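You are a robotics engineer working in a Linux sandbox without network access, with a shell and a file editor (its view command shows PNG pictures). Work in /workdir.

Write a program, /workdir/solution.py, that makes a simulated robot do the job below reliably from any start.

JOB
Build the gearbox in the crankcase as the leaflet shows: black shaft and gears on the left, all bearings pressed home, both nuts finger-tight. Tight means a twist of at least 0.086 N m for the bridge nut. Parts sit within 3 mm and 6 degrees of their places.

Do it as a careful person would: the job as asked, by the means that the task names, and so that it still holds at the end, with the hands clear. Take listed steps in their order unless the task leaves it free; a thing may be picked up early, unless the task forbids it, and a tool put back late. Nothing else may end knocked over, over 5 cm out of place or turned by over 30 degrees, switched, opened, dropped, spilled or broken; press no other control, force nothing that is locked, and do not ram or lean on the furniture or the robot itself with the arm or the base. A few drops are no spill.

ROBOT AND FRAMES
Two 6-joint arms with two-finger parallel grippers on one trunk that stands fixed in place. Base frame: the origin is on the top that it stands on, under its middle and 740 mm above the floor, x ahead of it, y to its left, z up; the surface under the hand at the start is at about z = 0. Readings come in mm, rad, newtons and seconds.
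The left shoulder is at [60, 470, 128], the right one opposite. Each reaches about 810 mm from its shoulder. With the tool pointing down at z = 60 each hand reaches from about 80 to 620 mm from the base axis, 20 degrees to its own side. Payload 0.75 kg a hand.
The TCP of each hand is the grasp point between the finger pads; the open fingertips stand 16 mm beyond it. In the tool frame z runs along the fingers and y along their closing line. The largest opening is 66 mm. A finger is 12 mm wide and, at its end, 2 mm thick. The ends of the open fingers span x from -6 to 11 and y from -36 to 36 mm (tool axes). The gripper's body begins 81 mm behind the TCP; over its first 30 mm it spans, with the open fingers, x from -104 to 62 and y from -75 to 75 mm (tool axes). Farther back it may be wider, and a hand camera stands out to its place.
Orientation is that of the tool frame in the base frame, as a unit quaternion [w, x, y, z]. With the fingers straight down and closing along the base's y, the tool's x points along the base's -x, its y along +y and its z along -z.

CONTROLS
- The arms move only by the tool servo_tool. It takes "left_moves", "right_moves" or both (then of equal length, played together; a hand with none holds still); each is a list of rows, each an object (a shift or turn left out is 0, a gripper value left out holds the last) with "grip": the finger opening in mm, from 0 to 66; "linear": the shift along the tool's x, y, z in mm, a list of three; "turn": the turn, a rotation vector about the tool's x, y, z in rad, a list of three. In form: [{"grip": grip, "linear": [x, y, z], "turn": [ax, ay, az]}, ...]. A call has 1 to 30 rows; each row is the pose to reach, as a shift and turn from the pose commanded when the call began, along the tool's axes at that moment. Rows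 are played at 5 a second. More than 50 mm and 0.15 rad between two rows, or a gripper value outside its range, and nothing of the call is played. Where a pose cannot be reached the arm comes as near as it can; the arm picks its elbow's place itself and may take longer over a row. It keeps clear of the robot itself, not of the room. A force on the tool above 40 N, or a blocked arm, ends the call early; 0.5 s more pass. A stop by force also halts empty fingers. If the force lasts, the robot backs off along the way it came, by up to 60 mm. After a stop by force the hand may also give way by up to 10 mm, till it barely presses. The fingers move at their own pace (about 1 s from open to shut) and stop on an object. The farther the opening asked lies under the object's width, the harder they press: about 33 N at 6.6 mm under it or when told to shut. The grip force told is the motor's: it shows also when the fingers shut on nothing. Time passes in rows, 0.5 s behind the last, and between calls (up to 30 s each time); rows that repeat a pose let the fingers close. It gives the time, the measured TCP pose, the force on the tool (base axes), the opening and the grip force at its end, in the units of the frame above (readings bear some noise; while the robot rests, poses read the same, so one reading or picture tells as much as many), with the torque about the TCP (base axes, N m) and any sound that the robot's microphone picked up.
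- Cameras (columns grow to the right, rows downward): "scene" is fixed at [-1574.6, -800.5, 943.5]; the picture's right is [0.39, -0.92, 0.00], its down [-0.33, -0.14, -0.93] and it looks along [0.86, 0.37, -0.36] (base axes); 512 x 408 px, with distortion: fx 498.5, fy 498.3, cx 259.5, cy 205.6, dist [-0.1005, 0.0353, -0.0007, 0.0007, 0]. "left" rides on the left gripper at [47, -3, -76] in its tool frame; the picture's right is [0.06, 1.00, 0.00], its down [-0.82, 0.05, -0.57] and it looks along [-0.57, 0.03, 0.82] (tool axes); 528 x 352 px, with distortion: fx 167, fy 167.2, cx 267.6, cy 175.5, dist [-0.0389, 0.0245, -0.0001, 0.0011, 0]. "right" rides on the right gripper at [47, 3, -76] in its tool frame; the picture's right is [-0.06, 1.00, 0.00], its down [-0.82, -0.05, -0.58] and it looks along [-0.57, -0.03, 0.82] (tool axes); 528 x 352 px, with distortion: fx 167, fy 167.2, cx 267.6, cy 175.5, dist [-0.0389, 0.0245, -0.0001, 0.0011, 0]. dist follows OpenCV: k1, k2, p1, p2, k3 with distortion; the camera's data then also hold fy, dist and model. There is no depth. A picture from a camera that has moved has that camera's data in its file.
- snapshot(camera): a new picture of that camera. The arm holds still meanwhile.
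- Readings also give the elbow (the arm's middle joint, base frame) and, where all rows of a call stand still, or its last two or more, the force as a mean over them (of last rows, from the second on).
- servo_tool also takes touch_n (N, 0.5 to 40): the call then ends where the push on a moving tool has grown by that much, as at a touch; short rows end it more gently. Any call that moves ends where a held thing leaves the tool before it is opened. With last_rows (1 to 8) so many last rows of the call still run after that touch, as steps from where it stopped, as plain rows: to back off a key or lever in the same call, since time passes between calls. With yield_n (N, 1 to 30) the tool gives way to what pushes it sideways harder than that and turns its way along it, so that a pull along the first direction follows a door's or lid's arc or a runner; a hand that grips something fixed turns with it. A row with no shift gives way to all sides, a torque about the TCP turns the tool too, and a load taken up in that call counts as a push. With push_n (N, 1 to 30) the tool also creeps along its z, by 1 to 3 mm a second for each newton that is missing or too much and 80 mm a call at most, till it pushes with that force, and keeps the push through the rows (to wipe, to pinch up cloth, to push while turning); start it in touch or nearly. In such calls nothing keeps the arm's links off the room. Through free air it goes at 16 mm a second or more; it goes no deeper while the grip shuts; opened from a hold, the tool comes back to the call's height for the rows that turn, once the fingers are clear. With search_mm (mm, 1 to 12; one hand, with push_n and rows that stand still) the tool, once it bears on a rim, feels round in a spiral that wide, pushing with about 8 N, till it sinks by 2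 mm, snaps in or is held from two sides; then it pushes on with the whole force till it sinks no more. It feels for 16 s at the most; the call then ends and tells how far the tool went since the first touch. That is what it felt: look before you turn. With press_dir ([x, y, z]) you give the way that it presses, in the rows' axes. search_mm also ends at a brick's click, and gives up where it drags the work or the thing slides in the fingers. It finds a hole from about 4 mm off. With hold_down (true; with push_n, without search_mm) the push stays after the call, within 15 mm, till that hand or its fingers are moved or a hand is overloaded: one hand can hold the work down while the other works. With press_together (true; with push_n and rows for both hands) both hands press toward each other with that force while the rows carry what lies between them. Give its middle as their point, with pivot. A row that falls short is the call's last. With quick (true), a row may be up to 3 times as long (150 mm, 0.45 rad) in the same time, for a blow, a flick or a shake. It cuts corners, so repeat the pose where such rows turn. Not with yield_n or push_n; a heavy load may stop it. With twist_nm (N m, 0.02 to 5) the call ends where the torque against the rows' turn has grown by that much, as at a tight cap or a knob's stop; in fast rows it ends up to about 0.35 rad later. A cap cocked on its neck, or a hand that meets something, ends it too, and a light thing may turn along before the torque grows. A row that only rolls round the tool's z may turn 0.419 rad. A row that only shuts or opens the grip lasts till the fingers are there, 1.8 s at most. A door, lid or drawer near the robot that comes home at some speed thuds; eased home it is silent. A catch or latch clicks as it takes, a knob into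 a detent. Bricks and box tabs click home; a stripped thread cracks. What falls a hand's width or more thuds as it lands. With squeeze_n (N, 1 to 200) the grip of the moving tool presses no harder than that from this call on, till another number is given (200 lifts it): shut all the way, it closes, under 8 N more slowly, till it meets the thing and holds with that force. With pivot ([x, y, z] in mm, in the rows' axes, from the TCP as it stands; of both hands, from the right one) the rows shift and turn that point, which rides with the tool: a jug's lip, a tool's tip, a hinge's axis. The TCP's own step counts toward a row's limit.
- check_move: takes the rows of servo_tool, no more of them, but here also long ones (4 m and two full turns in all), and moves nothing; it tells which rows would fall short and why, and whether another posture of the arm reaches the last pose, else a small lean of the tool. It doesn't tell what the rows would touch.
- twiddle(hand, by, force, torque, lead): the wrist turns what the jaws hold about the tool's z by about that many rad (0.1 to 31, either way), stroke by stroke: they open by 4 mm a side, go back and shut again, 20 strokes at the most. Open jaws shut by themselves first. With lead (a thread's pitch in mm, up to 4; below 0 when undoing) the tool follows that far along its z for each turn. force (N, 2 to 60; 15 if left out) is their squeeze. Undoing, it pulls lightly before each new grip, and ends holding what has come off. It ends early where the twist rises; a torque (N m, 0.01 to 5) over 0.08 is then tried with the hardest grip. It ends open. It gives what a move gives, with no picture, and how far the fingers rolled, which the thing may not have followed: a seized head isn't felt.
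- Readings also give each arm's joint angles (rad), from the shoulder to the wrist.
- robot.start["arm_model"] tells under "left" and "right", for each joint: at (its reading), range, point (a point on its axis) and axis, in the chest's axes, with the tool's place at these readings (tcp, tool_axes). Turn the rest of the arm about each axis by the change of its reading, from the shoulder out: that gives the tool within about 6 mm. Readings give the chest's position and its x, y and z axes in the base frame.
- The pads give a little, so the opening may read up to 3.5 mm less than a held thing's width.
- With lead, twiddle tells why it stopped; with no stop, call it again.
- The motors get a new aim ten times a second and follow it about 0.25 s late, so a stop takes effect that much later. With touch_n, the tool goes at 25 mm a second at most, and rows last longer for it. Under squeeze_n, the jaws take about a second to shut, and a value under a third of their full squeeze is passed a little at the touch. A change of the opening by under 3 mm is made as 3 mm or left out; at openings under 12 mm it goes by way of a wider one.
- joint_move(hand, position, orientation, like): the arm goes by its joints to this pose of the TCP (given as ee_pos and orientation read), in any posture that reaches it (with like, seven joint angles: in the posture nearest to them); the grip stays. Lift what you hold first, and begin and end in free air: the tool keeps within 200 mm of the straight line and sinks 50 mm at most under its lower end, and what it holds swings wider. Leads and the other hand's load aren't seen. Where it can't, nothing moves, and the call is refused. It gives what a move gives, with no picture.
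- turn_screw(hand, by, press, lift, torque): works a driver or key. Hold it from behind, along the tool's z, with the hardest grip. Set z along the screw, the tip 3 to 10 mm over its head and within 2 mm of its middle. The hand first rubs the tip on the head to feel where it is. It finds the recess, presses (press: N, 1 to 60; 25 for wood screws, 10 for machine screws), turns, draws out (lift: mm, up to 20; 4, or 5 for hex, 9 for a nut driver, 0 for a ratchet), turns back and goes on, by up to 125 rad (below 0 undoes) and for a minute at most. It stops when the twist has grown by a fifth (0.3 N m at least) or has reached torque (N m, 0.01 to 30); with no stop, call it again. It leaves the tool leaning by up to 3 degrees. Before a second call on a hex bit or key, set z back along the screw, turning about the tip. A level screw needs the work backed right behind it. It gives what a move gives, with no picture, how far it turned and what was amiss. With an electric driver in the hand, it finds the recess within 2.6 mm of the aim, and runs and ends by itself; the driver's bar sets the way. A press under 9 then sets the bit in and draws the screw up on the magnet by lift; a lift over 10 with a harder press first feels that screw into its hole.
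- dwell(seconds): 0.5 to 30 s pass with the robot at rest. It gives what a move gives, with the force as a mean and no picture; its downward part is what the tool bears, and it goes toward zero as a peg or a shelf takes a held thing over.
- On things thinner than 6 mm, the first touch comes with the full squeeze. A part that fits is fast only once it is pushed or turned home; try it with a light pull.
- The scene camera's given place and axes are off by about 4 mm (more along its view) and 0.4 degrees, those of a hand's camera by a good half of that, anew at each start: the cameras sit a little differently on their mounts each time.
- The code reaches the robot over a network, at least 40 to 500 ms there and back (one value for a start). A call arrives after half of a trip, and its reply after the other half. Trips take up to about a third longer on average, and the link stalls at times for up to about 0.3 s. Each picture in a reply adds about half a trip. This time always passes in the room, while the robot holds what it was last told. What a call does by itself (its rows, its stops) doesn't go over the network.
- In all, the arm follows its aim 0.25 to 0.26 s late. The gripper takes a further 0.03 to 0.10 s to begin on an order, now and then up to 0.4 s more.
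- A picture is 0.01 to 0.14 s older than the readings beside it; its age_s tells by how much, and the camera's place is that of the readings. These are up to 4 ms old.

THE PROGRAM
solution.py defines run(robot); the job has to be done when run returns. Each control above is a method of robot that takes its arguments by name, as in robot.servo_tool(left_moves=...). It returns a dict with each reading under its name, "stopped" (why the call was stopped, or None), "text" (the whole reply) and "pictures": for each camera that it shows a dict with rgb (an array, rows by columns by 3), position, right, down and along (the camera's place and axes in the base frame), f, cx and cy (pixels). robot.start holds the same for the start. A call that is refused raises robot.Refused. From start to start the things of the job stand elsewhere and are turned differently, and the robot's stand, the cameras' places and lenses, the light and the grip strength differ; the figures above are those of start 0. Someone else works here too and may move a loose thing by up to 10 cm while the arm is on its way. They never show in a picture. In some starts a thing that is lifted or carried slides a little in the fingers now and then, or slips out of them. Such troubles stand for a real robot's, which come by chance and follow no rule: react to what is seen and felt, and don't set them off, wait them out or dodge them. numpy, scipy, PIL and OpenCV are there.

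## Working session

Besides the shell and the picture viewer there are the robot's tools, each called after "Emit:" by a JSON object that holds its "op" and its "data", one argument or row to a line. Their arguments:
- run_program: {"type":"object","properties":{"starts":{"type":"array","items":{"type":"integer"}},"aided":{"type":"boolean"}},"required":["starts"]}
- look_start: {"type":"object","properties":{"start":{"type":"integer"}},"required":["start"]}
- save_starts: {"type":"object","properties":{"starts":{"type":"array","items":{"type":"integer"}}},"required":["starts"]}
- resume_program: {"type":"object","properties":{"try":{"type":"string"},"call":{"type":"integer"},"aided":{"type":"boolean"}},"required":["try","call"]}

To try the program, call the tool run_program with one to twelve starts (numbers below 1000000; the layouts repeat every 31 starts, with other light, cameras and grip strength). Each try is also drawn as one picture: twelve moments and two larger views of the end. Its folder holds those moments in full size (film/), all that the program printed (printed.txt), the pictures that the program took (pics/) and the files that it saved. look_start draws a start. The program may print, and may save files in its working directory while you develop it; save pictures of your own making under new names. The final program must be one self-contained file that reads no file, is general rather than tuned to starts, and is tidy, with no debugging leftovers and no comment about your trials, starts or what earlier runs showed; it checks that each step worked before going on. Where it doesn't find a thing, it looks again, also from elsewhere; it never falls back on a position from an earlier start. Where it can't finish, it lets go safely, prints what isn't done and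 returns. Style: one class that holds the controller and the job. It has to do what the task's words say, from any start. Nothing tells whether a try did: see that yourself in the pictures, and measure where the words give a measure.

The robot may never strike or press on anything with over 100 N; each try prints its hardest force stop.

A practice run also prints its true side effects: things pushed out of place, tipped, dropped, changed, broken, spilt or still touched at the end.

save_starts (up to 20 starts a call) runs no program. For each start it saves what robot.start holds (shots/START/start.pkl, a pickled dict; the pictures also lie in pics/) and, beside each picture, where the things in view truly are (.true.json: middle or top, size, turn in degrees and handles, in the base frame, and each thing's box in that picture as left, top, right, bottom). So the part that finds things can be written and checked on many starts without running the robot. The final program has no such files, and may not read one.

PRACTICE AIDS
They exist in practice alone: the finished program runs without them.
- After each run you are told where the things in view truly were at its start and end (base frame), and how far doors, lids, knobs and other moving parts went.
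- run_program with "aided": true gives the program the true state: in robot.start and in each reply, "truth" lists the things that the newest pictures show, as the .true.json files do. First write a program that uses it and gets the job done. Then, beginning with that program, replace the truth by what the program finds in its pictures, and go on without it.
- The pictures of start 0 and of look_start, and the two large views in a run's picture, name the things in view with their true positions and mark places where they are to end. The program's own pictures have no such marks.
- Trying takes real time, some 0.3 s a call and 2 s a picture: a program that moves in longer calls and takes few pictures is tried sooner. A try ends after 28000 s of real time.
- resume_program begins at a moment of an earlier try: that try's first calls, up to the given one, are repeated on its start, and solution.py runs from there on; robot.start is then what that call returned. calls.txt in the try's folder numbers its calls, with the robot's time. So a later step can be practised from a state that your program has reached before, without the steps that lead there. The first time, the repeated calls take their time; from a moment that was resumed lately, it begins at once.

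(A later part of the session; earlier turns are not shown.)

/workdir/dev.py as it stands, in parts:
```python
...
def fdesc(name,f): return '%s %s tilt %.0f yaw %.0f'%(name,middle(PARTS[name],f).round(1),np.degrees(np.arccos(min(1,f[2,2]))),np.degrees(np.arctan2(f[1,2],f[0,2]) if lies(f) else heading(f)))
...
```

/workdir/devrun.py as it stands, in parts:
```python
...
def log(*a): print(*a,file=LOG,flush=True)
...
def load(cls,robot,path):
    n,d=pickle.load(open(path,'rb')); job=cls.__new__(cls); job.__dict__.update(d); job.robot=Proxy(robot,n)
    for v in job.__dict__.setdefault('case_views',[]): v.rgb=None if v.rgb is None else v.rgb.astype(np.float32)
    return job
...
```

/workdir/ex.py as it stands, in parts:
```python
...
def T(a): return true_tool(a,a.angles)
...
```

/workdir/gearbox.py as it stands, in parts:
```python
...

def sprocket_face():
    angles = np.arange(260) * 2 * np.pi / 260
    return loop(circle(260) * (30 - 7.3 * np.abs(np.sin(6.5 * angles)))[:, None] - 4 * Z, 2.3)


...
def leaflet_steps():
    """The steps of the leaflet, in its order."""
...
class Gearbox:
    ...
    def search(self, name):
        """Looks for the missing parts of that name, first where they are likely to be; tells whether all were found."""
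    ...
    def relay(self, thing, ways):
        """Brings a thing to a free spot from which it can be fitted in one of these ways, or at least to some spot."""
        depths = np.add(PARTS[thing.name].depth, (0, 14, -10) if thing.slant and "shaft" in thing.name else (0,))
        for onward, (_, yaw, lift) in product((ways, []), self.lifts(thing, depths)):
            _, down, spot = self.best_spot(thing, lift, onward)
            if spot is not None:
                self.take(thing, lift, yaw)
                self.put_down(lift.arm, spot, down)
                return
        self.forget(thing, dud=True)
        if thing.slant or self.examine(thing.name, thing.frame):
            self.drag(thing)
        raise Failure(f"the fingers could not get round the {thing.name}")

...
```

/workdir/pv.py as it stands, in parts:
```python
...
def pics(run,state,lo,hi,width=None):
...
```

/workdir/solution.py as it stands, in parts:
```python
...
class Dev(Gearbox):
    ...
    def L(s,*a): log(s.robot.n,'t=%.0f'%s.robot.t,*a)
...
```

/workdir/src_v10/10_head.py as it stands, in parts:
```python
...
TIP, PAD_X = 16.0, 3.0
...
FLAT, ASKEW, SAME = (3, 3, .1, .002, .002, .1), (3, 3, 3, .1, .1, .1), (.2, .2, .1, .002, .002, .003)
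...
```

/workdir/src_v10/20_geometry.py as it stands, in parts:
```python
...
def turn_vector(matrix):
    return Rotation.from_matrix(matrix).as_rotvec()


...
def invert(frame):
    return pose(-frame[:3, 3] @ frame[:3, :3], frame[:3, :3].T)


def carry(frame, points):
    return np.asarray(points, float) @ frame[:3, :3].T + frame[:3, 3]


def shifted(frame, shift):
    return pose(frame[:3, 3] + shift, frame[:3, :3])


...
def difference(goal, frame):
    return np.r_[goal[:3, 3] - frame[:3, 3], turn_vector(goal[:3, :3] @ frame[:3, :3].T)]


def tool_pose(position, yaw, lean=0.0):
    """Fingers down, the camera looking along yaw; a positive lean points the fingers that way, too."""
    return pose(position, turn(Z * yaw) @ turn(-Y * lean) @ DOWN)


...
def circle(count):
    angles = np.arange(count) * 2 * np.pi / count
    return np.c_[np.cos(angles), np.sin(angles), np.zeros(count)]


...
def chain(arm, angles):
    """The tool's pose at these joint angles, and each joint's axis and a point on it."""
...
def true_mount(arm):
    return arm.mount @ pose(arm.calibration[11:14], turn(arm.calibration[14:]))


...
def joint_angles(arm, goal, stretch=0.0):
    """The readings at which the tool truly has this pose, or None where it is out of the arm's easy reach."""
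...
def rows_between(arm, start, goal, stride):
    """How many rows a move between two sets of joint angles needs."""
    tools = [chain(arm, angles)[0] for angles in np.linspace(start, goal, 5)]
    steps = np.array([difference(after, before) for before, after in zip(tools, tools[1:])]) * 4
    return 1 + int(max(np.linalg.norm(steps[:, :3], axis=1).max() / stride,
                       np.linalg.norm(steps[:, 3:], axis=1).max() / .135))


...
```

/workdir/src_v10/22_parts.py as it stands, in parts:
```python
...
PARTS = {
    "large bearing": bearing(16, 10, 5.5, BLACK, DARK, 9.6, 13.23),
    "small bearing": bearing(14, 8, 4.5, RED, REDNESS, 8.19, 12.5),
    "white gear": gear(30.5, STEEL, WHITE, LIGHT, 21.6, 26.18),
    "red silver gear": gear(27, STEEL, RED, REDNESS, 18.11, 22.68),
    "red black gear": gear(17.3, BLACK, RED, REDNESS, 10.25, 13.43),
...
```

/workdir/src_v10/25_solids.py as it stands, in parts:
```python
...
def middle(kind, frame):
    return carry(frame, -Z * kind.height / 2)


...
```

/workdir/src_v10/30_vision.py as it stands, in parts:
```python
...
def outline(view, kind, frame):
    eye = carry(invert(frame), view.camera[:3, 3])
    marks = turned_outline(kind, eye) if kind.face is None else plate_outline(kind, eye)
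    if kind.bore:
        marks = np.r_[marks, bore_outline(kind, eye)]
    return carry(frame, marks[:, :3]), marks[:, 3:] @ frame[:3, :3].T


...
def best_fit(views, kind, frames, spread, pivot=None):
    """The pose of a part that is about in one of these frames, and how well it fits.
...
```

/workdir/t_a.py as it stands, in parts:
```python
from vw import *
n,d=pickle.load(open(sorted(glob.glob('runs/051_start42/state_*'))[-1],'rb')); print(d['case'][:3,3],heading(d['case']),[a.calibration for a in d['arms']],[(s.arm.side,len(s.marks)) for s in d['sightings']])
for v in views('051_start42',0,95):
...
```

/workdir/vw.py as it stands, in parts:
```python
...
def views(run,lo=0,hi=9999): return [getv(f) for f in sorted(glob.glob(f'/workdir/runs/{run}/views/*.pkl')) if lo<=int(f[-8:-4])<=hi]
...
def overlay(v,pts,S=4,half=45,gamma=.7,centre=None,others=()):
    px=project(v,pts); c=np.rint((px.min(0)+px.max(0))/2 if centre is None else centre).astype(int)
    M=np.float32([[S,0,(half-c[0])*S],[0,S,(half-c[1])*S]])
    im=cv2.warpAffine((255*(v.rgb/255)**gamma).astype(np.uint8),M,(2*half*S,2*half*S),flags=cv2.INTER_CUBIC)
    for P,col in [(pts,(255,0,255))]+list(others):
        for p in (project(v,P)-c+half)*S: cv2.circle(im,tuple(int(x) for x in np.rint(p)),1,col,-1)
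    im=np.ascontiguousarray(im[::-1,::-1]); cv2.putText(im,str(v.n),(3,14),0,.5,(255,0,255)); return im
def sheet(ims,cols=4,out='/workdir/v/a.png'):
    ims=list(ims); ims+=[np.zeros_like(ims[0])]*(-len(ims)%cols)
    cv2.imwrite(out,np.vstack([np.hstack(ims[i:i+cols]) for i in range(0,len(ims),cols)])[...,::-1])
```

View /workdir/v/a.png

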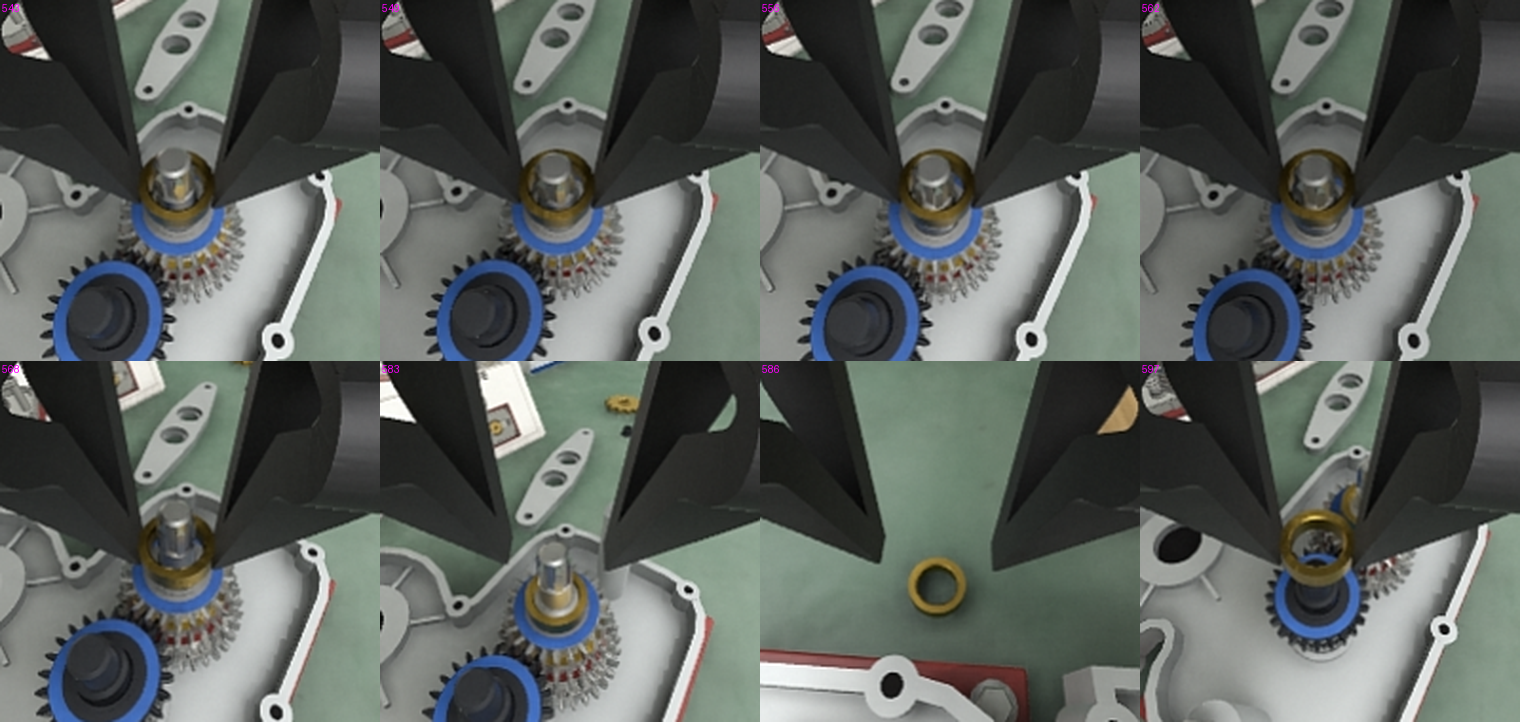

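```bash
cd /workdir; cat > an30.py <<'EOF'
import re,glob,collections
from gearbox import *
E={(s.name,round(s.place[1,3])):s for s in leaflet_steps()}
N=collections.Counter(); L=collections.defaultdict(list)
for d in sorted(glob.glob('runs/0[5-9]*_start*/log.txt')):
    if d<'runs/051': continue
    key=None
    for l in open(d):
        m=re.search(r'BEGIN fit ([a-z ]+) (-?\d+)',l)
        if m: key=(m.group(1),int(m.group(2))); cur=[]; down=False
        if 'put_down' in l: down=True
        if 'take ' in l: down=False
        m=re.search(r'sink to (\S+) of (\S+) \[(.*?)\]',l)
        if m and key and not down: cur.append((float(m.group(1)),float(m.group(2)),round(float(m.group(3).split()[2]))))
        if key and re.search(r'OK fit|FAILURE',l):
            if cur:
                N[key]+=1; s=E[key]
                if len(cur)>1 or 'FAIL' in l: L[key].append('%s %s%s'%(d[5:-8].replace('_start','/'),' '.join('%.1f(%d)'%(h,f) for h,_,f in cur),' FAIL' if 'FAIL' in l else ''))
            key=None
for k in E:
    if 'bearing' in k[0] or k[0] in('nut','sprocket'): print(k,len(L[k]),'of',N[k]); continue
    print(k,'entry',E[k].entry,len(L[k]),'of',N[k],' | '.join(x[:70] for x in L[k][:14]))
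EOF
python3 an30.py
```

```text
('large bearing', -21) 22 of 78
('large bearing', 21) 13 of 70
('output shaft', -21) entry 8.5 18 of 52 051/37 -0.1(8) FAIL | 051/44 -6.2(6) FAIL | 051/44 -3.5(12) FAIL | 051/48 0.2(6) FAIL | 051/48 0.1(7) FAIL | 056/69 9.6(11) 8.4(7) 9.8(12) 0.9(-1) | 056/71 10.5(8) 10.7(0) 10.6(9) 13.0(-1) 10.1(7) 0.9(6) | 057/106 7.8(9) 7.9(6) 7.8(9) 1.7(0) | 057/76 7.1(12) 0.5(1) | 058/94 -0.3(9) FAIL | 059/125 -4.9(6) FAIL | 059/128 8.4(8) 8.2(7) 2.6(6) | 059/131 -7.9(2) FAIL | 060/127 8.3(6) 8.5(7) 8.7(6) 9.0(6) 9.1(10) 8.8(10) 8.9(6) 9.0(8) 8.9(
('main shaft', 21) entry 8.5 16 of 43 051/50 0.3(6) FAIL | 056/66 8.0(9) 8.9(6) 9.6(6) 10.0(6) 8.9(7) 0.9(5) | 056/69 9.4(11) 0.7(7) | 056/71 8.9(10) 7.8(6) 7.9(8) 6.4(7) 6.6(12) 8.6(6) 8.8(9) 8.9(9) 8.7(5 | 056/71 7.5(1) 7.7(3) 8.9(7) 8.7(8) 8.9(8) 0.6(2) | 056/74 -0.4(7) FAIL | 056/77 8.8(6) 10.0(9) 9.1(6) 9.8(10) 9.9(7) 9.9(6) 10.0(7) 9.9(11) 9.9 | 056/77 8.5(6) 1.0(4) | 057/100 10.2(11) 1.7(1) | 057/106 9.8(14) 1.2(5) | 057/68 7.2(9) 8.9(6) 9.1(7) 9.0(8) 9.3(7) 0.7(3) | 057/70 9.5(11) 9.6(9) 9.7(5) 0.9(1) | 059/128 9.5(11) 9.5(10) 0.9(2) | 060/132 -0.7(7) FAIL
('white gear', -21) entry 56.5 15 of 30 051/36 9.4(13) 1.6(2) | 051/39 8.8(11) 0.9(-4) | 051/40 9.4(12) 1.4(3) | 056/66 7.8(9) 1.2(2) | 056/69 7.7(9) 2.4(2) | 056/72 9.5(12) 1.9(2) | 056/81 9.1(12) 2.1(2) | 057/100 7.9(9) 0.4(2) | 057/106 8.3(7) 1.5(3) | 057/112 8.8(12) 0.1(1) | 057/63 9.6(11) 1.7(0) | 057/68 8.7(10) -0.2(2) | 057/73 9.5(13) 1.3(1) | 057/76 9.1(16) 0.6(6)
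('red silver gear', -21) entry 44.5 2 of 30 057/68 41.9(9) 0.7(2) | 057/70 85.0(-1) 0.8(1)
('red black gear', 21) entry 44.5 11 of 31 051/36 -5.5(10) FAIL | 051/40 8.7(14) 0.6(2) | 056/64 8.8(15) 8.2(12) 1.5(8) | 056/66 9.4(15) 0.6(4) | 056/71 8.5(10) 8.3(8) 0.9(3) | 056/81 9.6(12) 9.3(6) 0.2(2) | 057/112 9.5(13) 9.4(15) 9.1(14) 8.8(8) 2.0(2) | 057/63 8.9(8) 0.4(2) | 057/70 8.4(14) 1.4(5) | 057/97 9.3(15) 0.1(10) | 063/23 9.2(14) 9.0(14) 1.5(2)
('yellow silver gear', -21) entry 32.5 0 of 30 
('yellow black gear', 21) entry 32.5 11 of 30 051/33 8.7(14) 0.2(4) | 051/36 8.6(10) 8.4(5) 1.6(2) | 056/62 9.3(14) 0.0(8) | 056/66 8.3(12) 0.0(5) | 056/69 9.3(15) 0.7(3) | 056/71 11.2(13) 10.6(16) 1.7(7) | 056/74 8.9(12) 0.7(2) | 056/77 9.0(14) 7.6(6) 9.1(6) 1.0(2) | 056/81 8.5(14) 2.1(4) | 057/80 8.9(16) 8.9(12) 1.0(2) | 057/97 9.6(15) 0.3(6)
('blue silver gear', -21) entry 20.5 2 of 30 056/77 17.8(7) 18.0(5) 16.9(10) -0.1(4) | 057/80 14.3(9) 17.9(5) 0.4(1)
('blue black gear', 21) entry 20.5 6 of 30 051/45 8.0(9) 0.1(0) | 056/74 10.5(15) 10.0(17) 1.1(5) | 057/106 8.6(13) 0.2(6) | 057/68 8.3(6) 1.4(2) | 057/73 9.0(11) 0.1(1) | 063/23 9.4(12) 8.7(15) -0.2(3)
('spacer', -21) entry 8.5 5 of 30 056/62 5.9(13) 1.3(2) | 056/72 6.8(11) 7.2(6) 8.4(7) 2.0(3) | 056/77 8.1(10) 3.9(13) 2.4(8) | 057/63 35.8(0) 0.9(2) | 057/76 5.7(10) 2.1(7)
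('spacer', 21) entry 8.5 4 of 32 056/69 9.2(11) 7.8(11) FAIL | 056/69 6.5(11) 6.8(10) 9.0(5) 7.6(11) 8.2(9) 6.5(13) 8.7(10) FAIL | 056/74 10.3(6) 8.5(9) 8.2(8) 2.7(6) 2.5(11) 8.3(10) 10.6(9) 2.8(5) 2.1 | 057/68 6.1(7) 0.7(3)
('bridge', 0) entry 24.0 5 of 28 057/112 21.5(10) 21.6(11) 22.9(12) -0.0(4) | 057/68 21.5(8) 0.5(5) | 057/73 22.6(10) 0.9(4) | 057/76 21.2(16) 0.7(4) | 057/80 22.8(11) 33.4(-1) 22.8(12) 21.2(7) 21.6(9) 22.3(10) 23.5(5) 0.5
('small bearing', -21) 3 of 29
('small bearing', 21) 3 of 30
('nut', -82) 2 of 27
('nut', 82) 0 of 27
('sprocket', -21) 14 of 27
```

```bash
cd /workdir; cat > t_row.py <<'EOF'
from off2 import *
n,d=pickle.load(open('runs/063_start24/state_0563.pkl','rb')); arm=d['arms'][0]; rng=np.random.default_rng(0)
def rp():
    while 1:
        a=joint_angles(arm,tool_pose((rng.uniform(50,550),rng.uniform(-100,700),rng.uniform(20,260)),rng.uniform(-3.2,3.2),rng.uniform(-.2,1)))
        if a is not None: return a
R=[]
for i in range(600):
    a,b=rp(),rp(); path=np.linspace(a,b,rows_between(arm,a,b,45)+1); T=[chain(arm,q)[0] for q in path]
    D=np.array([difference(y,x) for x,y in zip(T,T[1:])]); V=np.array([turn_vector((invert(T[0])@t)[:3,:3]) for t in T[:21]])
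    R.append((np.linalg.norm(D[:,:3],axis=1).max(),np.linalg.norm(D[:,3:],axis=1).max(),np.linalg.norm(np.diff(V,axis=0),axis=1).max(),len(path)))
R=np.array(R); print(np.percentile(R,[50,90,99,100],axis=0).round(3).tolist(),(R[:,0]>50).mean(),(R[:,1]>.15).mean(),(R[:,2]>.15).mean())
EOF
python3 t_row.py; grep -h REFUSED runs/0[4-9]*/log.txt | cut -d' ' -f2- | sort | uniq -c | sort -rn | head
```

```text
[[25.19, 0.133, 0.132, 19.0], [45.062, 0.139, 0.142, 35.0], [48.433, 0.148, 0.152, 47.0], [52.258, 0.157, 0.156, 51.0]] 0.0033333333333333335 0.005 0.021666666666666667
```

```bash
cd /workdir; cat > t_l2.py <<'EOF'
from pv import *
r='062_start26'; n,d=pickle.load(open(f'runs/{r}/state_0089.pkl','rb')); th=[t for t in d['things'] if t.name=='main shaft'][0]; k=PARTS[th.name]
v=views(r,92,92)[0]; f,sh=best_fit([v],k,[shifted(th.frame, s) for s in (0 * Z, *circle(6) * 4)],FLAT); print(sh,fdesc(th.name,f),fdesc(th.name,th.frame))
ims=[overlay(v,outline(v,k,f)[0],S=3,half=70,others=[(outline(v,k,th.frame)[0],(255,255,0))])]
job,vs=pics('061_start26',f'runs/{r}/state_0089.pkl',100,900,29); c=middle(k,th.frame)
for v in vs:
    tool=v.camera@invert(true_mount(v.arm)); tip=carry(tool,TIP*Z)
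    if np.linalg.norm(tip-c)<62:
        f,sh=best_fit([v],k,[shifted(th.frame, s) for s in (0 * Z, *circle(6) * 4)],FLAT); print(v.n,'tip',tip-c,'axis',tool[:3,2],'%.2f'%sh,fdesc(th.name,f))
        ims.append(overlay(v,outline(v,k,f)[0],S=3,half=70))
sheet(ims[:12])
EOF
python3 t_l2.py
```

```text
0.41494468068784063 main shaft     [495. 207.  11.] tilt  98 yaw  -26 main shaft     [495. 208.  11.] tilt  98 yaw  -24
118 tip [ 6.26 -0.74 28.03] axis [ 0.65 -0.28 -0.71] 0.51 main shaft     [495. 207.  11.] tilt  98 yaw  -25
395 tip [ 2.25 -1.91 28.18] axis [ 0.64 -0.29 -0.71] 0.43 main shaft     [495. 207.  11.] tilt  98 yaw  -25
430 tip [ 6.58 -0.75 34.4 ] axis [ 0.65 -0.29 -0.7 ] 0.46 main shaft     [496. 207.  11.] tilt  98 yaw  -26
815 tip [ 4.69 -4.53 33.37] axis [ 0.64 -0.3  -0.7 ] 0.54 main shaft     [496. 207.  11.] tilt  98 yaw  -25
843 tip [ 6.12 -1.9  33.43] axis [ 0.65 -0.29 -0.7 ] 0.48 main shaft     [496. 208.  11.] tilt  98 yaw  -25
870 tip [ 7.47 -1.59 33.94] axis [ 0.65 -0.3  -0.7 ] 0.53 main shaft     [496. 207.  11.] tilt  98 yaw  -26
```

View /workdir/v/a.png

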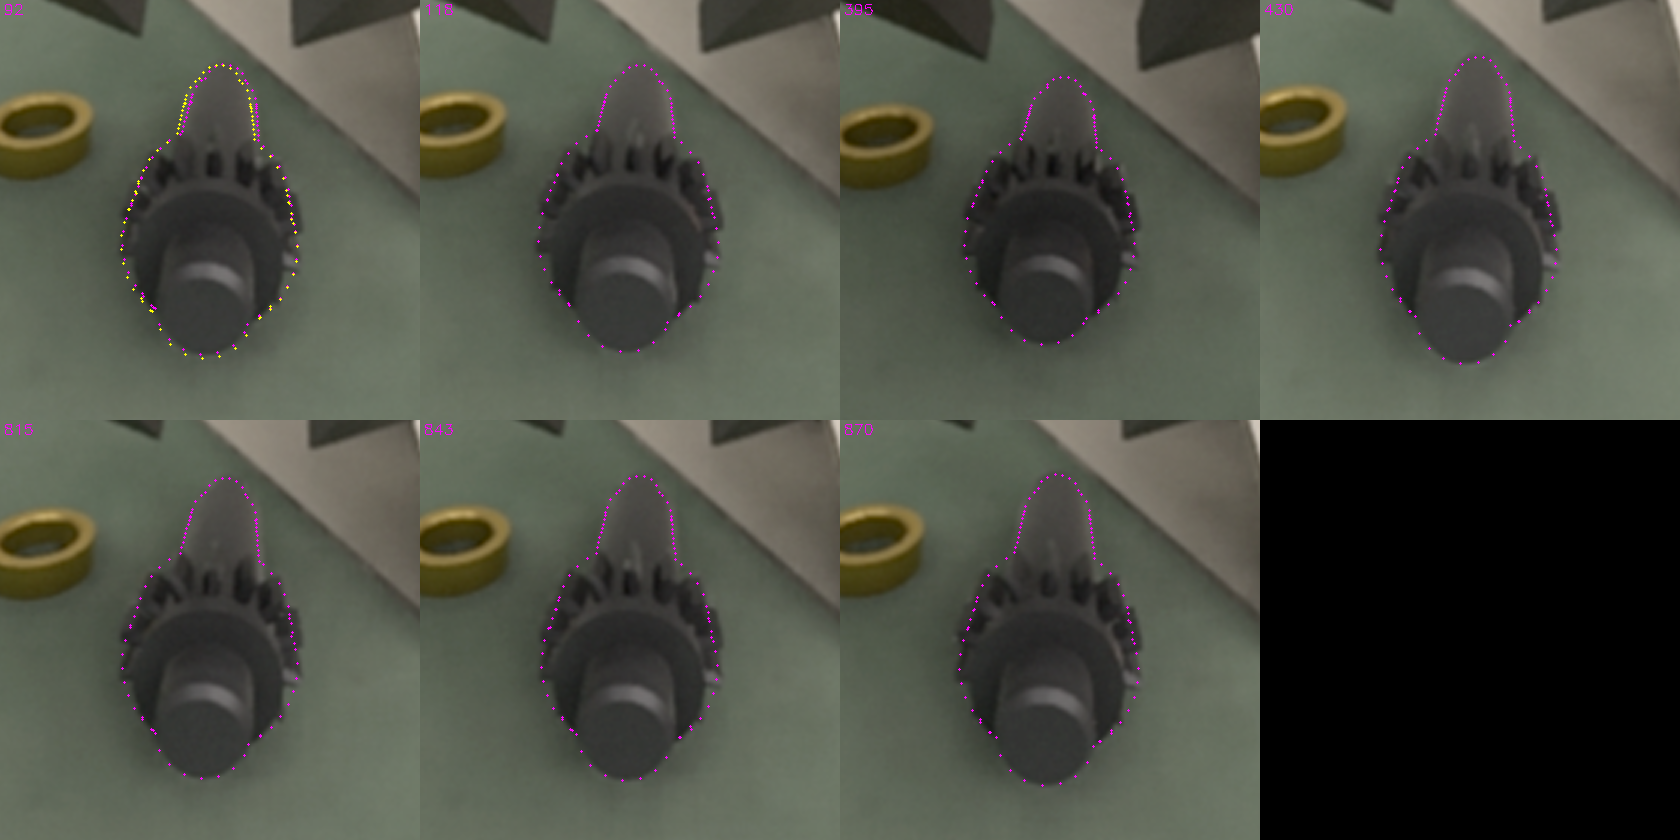

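```bash
cd /workdir; ls; wc -l src/*
```

```text
__pycache__
an1.py
an10.py
an11.py
an12.py
an13.py
an14.py
an15.py
an16.py
an2.py
an20.py
an21.py
an3.py
an30.py
an4.py
an5.py
an6.py
an7.py
an8.py
an9.py
ba0.py
ba1.py
ba2.py
ba3.py
build.py
dev.py
dev0.py
devrun.py
drop.py
dry.py
e1.py
e2.py
ed.py
ex.py
exp_bearing.py
gearbox.py
geo.py
inj.py
inj2.py
lg.sh
lint.py
log.txt
lst.py
mk.py
mont.py
near.py
off.py
off2.py
pics
pm.py
pv.py
rd.py
runs
sd.py
shots
slips.py
solution.py
src
src_v1
src_v10
src_v2
src_v3
src_v4
src_v5
src_v6
src_v7
src_v8
src_v9
st.py
st2.py
start0
t.py
t1.py
t2.py
t3.py
t_99.py
t_a.py
t_b.py
t_b2.py
t_b3.py
t_b4.py
t_b5.py
t_board.py
t_br.py
t_br2.py
t_br3.py
t_c.py
t_c2.py
t_c3.py
t_case.py
t_case2.py
t_ch.py
t_ch2.py
t_ch3.py
t_ch4.py
t_ch5.py
t_d.py
t_det.py
t_exp.py
t_g.py
t_good.py
t_h.py
t_hand.py
t_insp.py
t_l.py
t_l2.py
t_ms.py
t_pr.py
t_prof.py
t_r.py
t_row.py
t_s.py
t_sc.py
t_sd.py
t_sv.py
t_tint.py
t_tk.py
t_w.py
t_x.py
tx.py
v
vw.py
    94 src/10_head.py
   163 src/20_geometry.py
   103 src/22_parts.py
   181 src/25_solids.py
   564 src/30_vision.py
   125 src/40_motion.py
    81 src/45_routes.py
   112 src/50_survey.py
   210 src/52_finding.py
   121 src/55_planning.py
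   162 src/60_handling.py
   159 src/65_fitting.py
    62 src/70_job.py
  2137 total
```

```bash
cd /workdir; cat src/10* src/22*
```

```text
"""Builds the gearbox of the leaflet with two soft arms and their hand cameras.

The arms first calibrate themselves on the crankcase's bolt holes and on the parts that lie on the
bench. Each part is then found, picked up, measured in the fingers, brought to its place and checked.
Lengths are in mm; a pose is a 4 x 4 matrix in the base frame.
"""
from itertools import islice, product
from types import SimpleNamespace as Record

import cv2
import numpy as np
from scipy import ndimage
from scipy.spatial import ConvexHull
from scipy.spatial.transform import Rotation

X, Y, Z = np.eye(3)
DOWN = np.diag([-1.0, 1.0, -1.0])

# The robot.
JOINTS = [0, 1, 3, 4, 5, 6]
DEAD_BAND = np.array([2.2, 11.0, 5.5, 1.0, 1.3, 1.3]) / 1000
STILL = np.array([.5, .7, .7, 1.3, 1.3, 3.0]) / 1000
REVERSAL = .003
STIFFNESS = np.array([43, 265, 227, 78, 37, 10.4]) * 1000
CALIBRATION_SPREAD = np.array([6, 6, 4, .008, .008] + [.05] * 6 + [2.5] * 3 + [.005] * 3)
CONTACT, BEARING, LAG = 8.0, 5.0, 2.0
WRIST, REACH = 200.0, 575.0
TIP, PAD_X = 16.0, 3.0
OPEN, SHUT = 66.0, 2.0
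FINGER = np.array([(x, y, z) for z, xs, ys in ((16, (-3, 9), (0, 2.5)), (0, (-9, 13), (1.5, 8)),
                                               (-47, (-27, 27), (7, 26)), (-75, (-21, 21), (7, 26)))
                   for x in xs for y in ys], float)
BODY = np.array([(x, y, -92, 19) for x in (-19, 4) for y in (-60, -40, -20, 0, 20, 40, 60)]
                + [(-60, 0, -118, 27), (-91, 0, -118, 27), (52, 0, -84, 15)]
                + [(0, 0, z, 44) for z in (-135, -168, -200)], float)
MARGIN, HOVER = 18.0, 35.0
PROBES = [(0, 0), (0, 0), (1, 0), (-1, 0), (0, 1), (0, -1), (2, 0), (-2, 0),
          (1.2, 1.2), (-1.2, -1.2), (1.2, -1.2), (-1.2, 1.2)]
ROUTE_HEIGHTS = (75, 150, 190)
LEANS = (.1, .3, .5, .7, .85, 1.0, 1.15, 1.3, 1.45, 1.6, 1.9, 2.5, -.15, -.35, -.8, -1.3, -1.6, -1.9)
SIDE_LEAN = .95
TWISTS = [.09 * count * way for count in range(1, 7) for way in (1, -1)]
SPLINES = np.array([12.5, 11, 9.8, 8.6])
ATTEMPTS = 12
MAP_STEP, VOXEL = 2.0, 2.5

# Stands of the left hand for the survey, at the crankcase and over the bench: x, y, yaw, lean and roll.
CASE_STANDS = [(20, 50, -.4, .1, 0), (40, 30, -1.6, 0, -.15), (-10, 20, .5, .25, .1), (10, 0, 1.6, 0, .15),
               (50, 70, -.9, .35, -.1), (0, 40, 2.4, .1, -.1)]
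BENCH_STANDS = [(200, 130, -2.9, .1, 0), (190, 260, -2.6, .1, .1), (290, 280, -.9, -.1, 0), (390, 260, .5, .1, -.1),
                (420, 330, -.4, .2, .1), (400, 420, 1.5, 0, -.1), (440, 520, .2, .15, 0), (320, 440, 2.4, .15, .1),
                (250, 590, 2.3, .1, 0), (300, 400, -1.7, .1, -.1), (220, 310, 2.8, .1, 0),
                (130, 270, 2.9, .1, 0), (120, 170, -2.3, .1, -.1)]

# How far a part may be from where it is thought to be: shifts and turns.
FLAT, ASKEW, SAME = (3, 3, .1, .002, .002, .1), (3, 3, 3, .1, .1, .1), (.2, .2, .1, .002, .002, .003)
IN_HAND, SHAFT_IN_HAND = (.5, .25, .5, .01, .05, .01), (.5, .25, .5, .01, .013, .01)
ON_AXIS, ANYHOW = (.3, .3, 2, .02, .02, .1), (5, 5, 5, .4, .4, .4)

# The crankcase in its own frame: the origin is on the bench, midway between the two seats.
BOLT_HOLES = np.array([[-57.44, 82.94], [-59.05, -10.28], [-45.32, -98.83], [45.74, -98.47], [64.94, -12.23],
                       [148.95, -2.72], [134.92, 80.09], [81.12, 96.39], [26.31, 103.8]])
CASE_WALL = np.array([(-59, 80), (-59, -75), (-48, -97), (-30, -104), (32, -104), (50, -96), (60, -75), (60, -14),
                      (100, -23), (130, -17), (150, -2), (160, 32), (150, 60), (135, 80), (135, 109), (80, 109),
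                      (81, 80), (66, 72), (50, 95), (26, 104), (-30, 104), (-48, 96)])
CASE_AHEAD = 280.0
RIM_Z, FLOOR_Z, PLATE_Z = 45.4, 30.0, 22.0
CASE_SLABS = [(0, 0, PLATE_Z, 2, 132, 224), (0, 0, FLOOR_Z, 20, 80, 168),
              (107, 88, FLOOR_Z, 2, 55, 42), (70, 30, FLOOR_Z, 2, 30, 80)]
SEAT_X, SEAT_Y, SEAT_Z = .25, 20.58, 38.5
CRANK, CRANK_HOLE = (107, 30, SEAT_Z), 15.0
STUD_Y, STUD_Z, PILLAR_Z = 82.3, 124.0, 100.0
BOARD_HOLE, BOARD_FOOT = 35.0, 7.5
PITCH, TORQUE, STROKE = 1.25, .13, 5.0

# The far side of the bench, where the leaflet stands and leans back.
FAR_BENCH = np.stack(np.meshgrid(np.arange(440, 720, 10), np.arange(-715, 720, 10), [0.0], indexing="ij"), -1)[:, :, 0]
LEAFLET_LEAN = .38

# Colours against the bench: log brightness, log red over green, log blue over green.
HOLE, SHADE = (-.7, .03, .03), (-.1, 0, 0)
STEEL, WHITE, BLACK = (.3, .12, .13), (.6, .12, .13), (-.7, .1, .1)
RED, YELLOW, BLUE = (-.1, .8, .1), (.25, .3, -.62), (0, -.22, .52)
STEEL_TEETH, BLACK_TEETH = (-.12, .07, .06), (-.55, .05, .05)
BENCH_TINT, DARK_TINT = [((-.6, -.06, -.06), (.4, .06, .06))], [((-9, -9, .03), (-.3, 9, 9))]
STEEL_TINT, WOOD_TINT = [((-.5, .05, -.02), (9, .4, .4))], [((-.4, .25, -9), (9, 9, -.08))]
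PALE_TINT, BRASS_TINT = [((-.6, .06, -9), (9, 9, 9))], [((-.8, .05, -9), (9, 9, .03))]
BLACK_TINT, ANY_TINT = [((-9, -9, -9), (-.45, 9, 9)), ((-9, 0, .04), (-.25, 9, 9))], [(-9, 9)]
COLOUR_WEIGHT, EDGE_AXES = np.float32([1, 2, 2]), np.float32([(.33, .33, .33), (3, -3, 0), (0, -3, 3)]).T
HUE_AXES = EDGE_AXES * np.float32([.1, 1.5, 1.5])
REDNESS, YELLOWNESS, BLUENESS = (1, -1, 0), (.5, .5, -1), (-1, 0, 1)
LIGHT, DARK = (.33, .33, .33), (-.33, -.33, -.33)




def loop(corners, step):
    """Points at even steps round an anticlockwise polygon, and their outward normals."""
    corners = np.r_[corners, corners[:1]]
    along = np.r_[0, np.cumsum(np.linalg.norm(np.diff(corners, axis=0), axis=1))]
    marks = np.linspace(0, along[-1], int(along[-1] / step), endpoint=False) + step / 2
    before, after = (np.array([np.interp(marks + lead, along, axis) for axis in corners.T]).T for lead in (-.2, .2))
    return np.c_[(before + after) / 2, np.cross(unit(after - before), Z)]


def bridge_face():
    centres = np.outer((SEAT_Y, -SEAT_Y, STUD_Y, -STUD_Y), X)
    rims = np.vstack([centre + circle(48) * radius for centre, radius in zip(centres, (20.7, 20.7, 11, 11))])
    holes = [centre + circle(48) * radius for centre, radius in zip(centres, (14, 14, 4.1, 4.1))]
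    return np.vstack([loop(rims[ConvexHull(rims[:, :2]).vertices], 5)] + [loop(hole[::-1], 2.5) for hole in holes])


def sprocket_face():
    angles = np.arange(260) * 2 * np.pi / 260
    return loop(circle(260) * (30 - 7.3 * np.abs(np.sin(6.5 * angles)))[:, None] - 4 * Z, 2.3)


def kind_of(profile, width, depth, count=1, length=0.0, bands=None, rings=(), tint=ANY_TINT, bore=0.0, face=None,
            wall=0.0, pad=PAD_X, sure=.9, proof=.42, glossy=False):
    """profile: (radius, depth under the top) at the end of each section; length draws it out sideways.
    width, depth and pad: where the fingertips grip it. bands: the top face's colours out to each radius.
    rings: the colour axis and radii of its clearest bands. tint: the ranges of its colours.
    face: a plate's outline, and wall: its thickness. sure: the score from which a silhouette is taken for it.
    proof: the share of its outline that has to show in its place. glossy: only its hue outlines it on the bench."""
    return Record(profile=profile, radius=max(profile)[0], height=profile[-1][1], width=width, depth=depth,
                  count=count, length=length, bands=bands, rings=rings, tint=tint, bore=bore, face=face, wall=wall,
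                  pad=pad, sure=sure, proof=proof, glossy=glossy)


def bearing(radius, height, depth, seal, axis, inner, outer):
    return kind_of([(radius, height)], 2 * radius, depth, 2, rings=[(axis, inner, outer)],
                   bands=[(5.8, HOLE), (inner, STEEL), (outer, seal), (radius, STEEL)])


def gear(radius, body, paint, axis, inner, outer):
    bands = [(8.6, HOLE), (inner, body), (outer, paint), (radius, BLACK_TEETH if body == BLACK else STEEL_TEETH)]
    rings = [(axis, inner, outer)] + [(axis, 8.6, outer)] * (paint == WHITE)
    return kind_of([(radius, 12)], 2 * radius, 8, bands=bands, rings=rings)


PARTS = {
    "large bearing": bearing(16, 10, 5.5, BLACK, DARK, 9.6, 13.23),
    "small bearing": bearing(14, 8, 4.5, RED, REDNESS, 8.19, 12.5),
    "white gear": gear(30.5, STEEL, WHITE, LIGHT, 21.6, 26.18),
    "red silver gear": gear(27, STEEL, RED, REDNESS, 18.11, 22.68),
    "red black gear": gear(17.3, BLACK, RED, REDNESS, 10.25, 13.43),
    "yellow silver gear": gear(24.5, STEEL, YELLOW, YELLOWNESS, 15.56, 19.78),
    "yellow black gear": gear(20, BLACK, YELLOW, YELLOWNESS, 10.89, 15.75),
    "blue silver gear": gear(21.7, STEEL, BLUE, BLUENESS, 13.08, 17.04),
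    "blue black gear": gear(22.5, BLACK, BLUE, BLUENESS, 13.32, 18.45),
    "spacer": kind_of([(11.3, .6), (12, 7.4), (11.3, 8)], 24, 5, 2, bore=8.7, tint=BRASS_TINT, sure=.84),
    "sprocket": kind_of([(10, 4), (29.8, 12)], 59, 9, face=sprocket_face(), wall=6, tint=BRASS_TINT, pad=1),
    "nut": kind_of([(6.3, .7), (6.8, 8.2), (8.3, 10)], 13.5, 5, 2, bore=3.8, tint=DARK_TINT, pad=0, sure=1),
    "bridge": kind_of([(20.5, 10)], 41, 7, length=145, tint=STEEL_TINT, face=bridge_face()),
    "board": kind_of([(22, 16)], 44, 0, length=84, tint=WOOD_TINT, wall=16,
                     face=loop(np.array([(60, 22, 0), (-60, 22, 0), (-60, -22, 0), (60, -22, 0)]), 4)),
    "main shaft": kind_of([(4.7, .9), (5.9, 15), (7.4, 16), (8.3, 60), (12.7, 71.3), (10.5, 74.5), (5.8, 83)], 17, 38,
                          tint=BLACK_TINT, sure=1, proof=.6),
    "output shaft": kind_of([(3.8, 2), (5.8, 28.7), (7.5, 29.8), (8.45, 85.5), (10.5, 88.5), (6, 97)], 17, 46,
                            tint=PALE_TINT, glossy=True),
}
RINGED = [name for name in PARTS if PARTS[name].rings]
SHAPED = ["board", "bridge", "sprocket", "main shaft", "output shaft", "spacer", "nut"]


def step_of(name, y, top, mouth, over=0.0, floor=None, depth=None, release=.5, slack=LAG, mesh=-9.0, stuck=5.0,
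            askew=.3, leans=(0, .15, .3, .45), upright=4, relay=7, probe=(1.3, 1.3)):
    """y and top: the part's place in the crankcase. mouth: the height at which its foot meets what takes it.
    over: what it has to be carried over. floor: what the fingertips stay over. depth: how deep they grip it.
    release and slack: how far over its place it is let go. mesh: from this height down, teeth may stop it.
    leans: the tool's; upright and relay: the costs of leaning and of setting it down on the way.
    probe: the steps, across and along the fingers' closing line, by which its place is felt for."""
    kind = PARTS[name]
    return Record(name=name, place=pose((SEAT_X, y, top), turn(Z * np.pi / 2)), entry=mouth + kind.height - top,
                  rise=max(mouth + 6, over) + kind.height + 12 - top, floor=floor, depth=depth or kind.depth,
                  slant=False, release=release, slack=slack, stuck=stuck, askew=askew, begun=False, probe=probe,
                  mesh=mesh, leans=leans, upright=upright, relay=relay)


def leaflet_steps():
    """The steps of the leaflet, in its order."""
    ends = {-SEAT_Y: 128.5, SEAT_Y: 114.5}
    gears = [("white gear", -SEAT_Y, 55)] + [(f"{colour} {body} gear", y, top)
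                                             for colour, top in (("red", 67), ("yellow", 79), ("blue", 91))
                                             for body, y in (("silver", -SEAT_Y), ("black", SEAT_Y))]
    pressed = {"depth": 3.7, "leans": (0, .1, .2, .3), "upright": 30, "probe": (.65, .65)}
    tall = {"leans": (0, .15, .3, .45, .6, .75, .9, 1.0), "upright": 1, "relay": 20, "probe": (2.6, 1.6)}
    return ([step_of("large bearing", y, 40, SEAT_Z, floor=SEAT_Z, slack=1.3, stuck=3.8, askew=.11, **pressed)
             for y in ends]
            + [step_of(name, y, ends[y], 40, 50, slack=3.5, **tall)
               for name, y in zip(("output shaft", "main shaft"), ends)]
            + [step_of(name, y, top, 99.5, ends[y], mesh=14) for name, y, top in gears]
            + [step_of("spacer", y, 99, 99.5, ends[y]) for y in ends]
            + [step_of("bridge", 0, 110, STUD_Z, max(ends.values()))]
            + [step_of("small bearing", y, 112, ends[y], floor=110, slack=4, stuck=7.5, **pressed) for y in ends]
            + [step_of("nut", y, 120, STUD_Z, release=8.5, slack=2.5, stuck=11, leans=(0,)) for y in (-STUD_Y, STUD_Y)]
            + [step_of("sprocket", -SEAT_Y, 124, ends[-SEAT_Y], leans=(0,), probe=(.8, .8))])
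```

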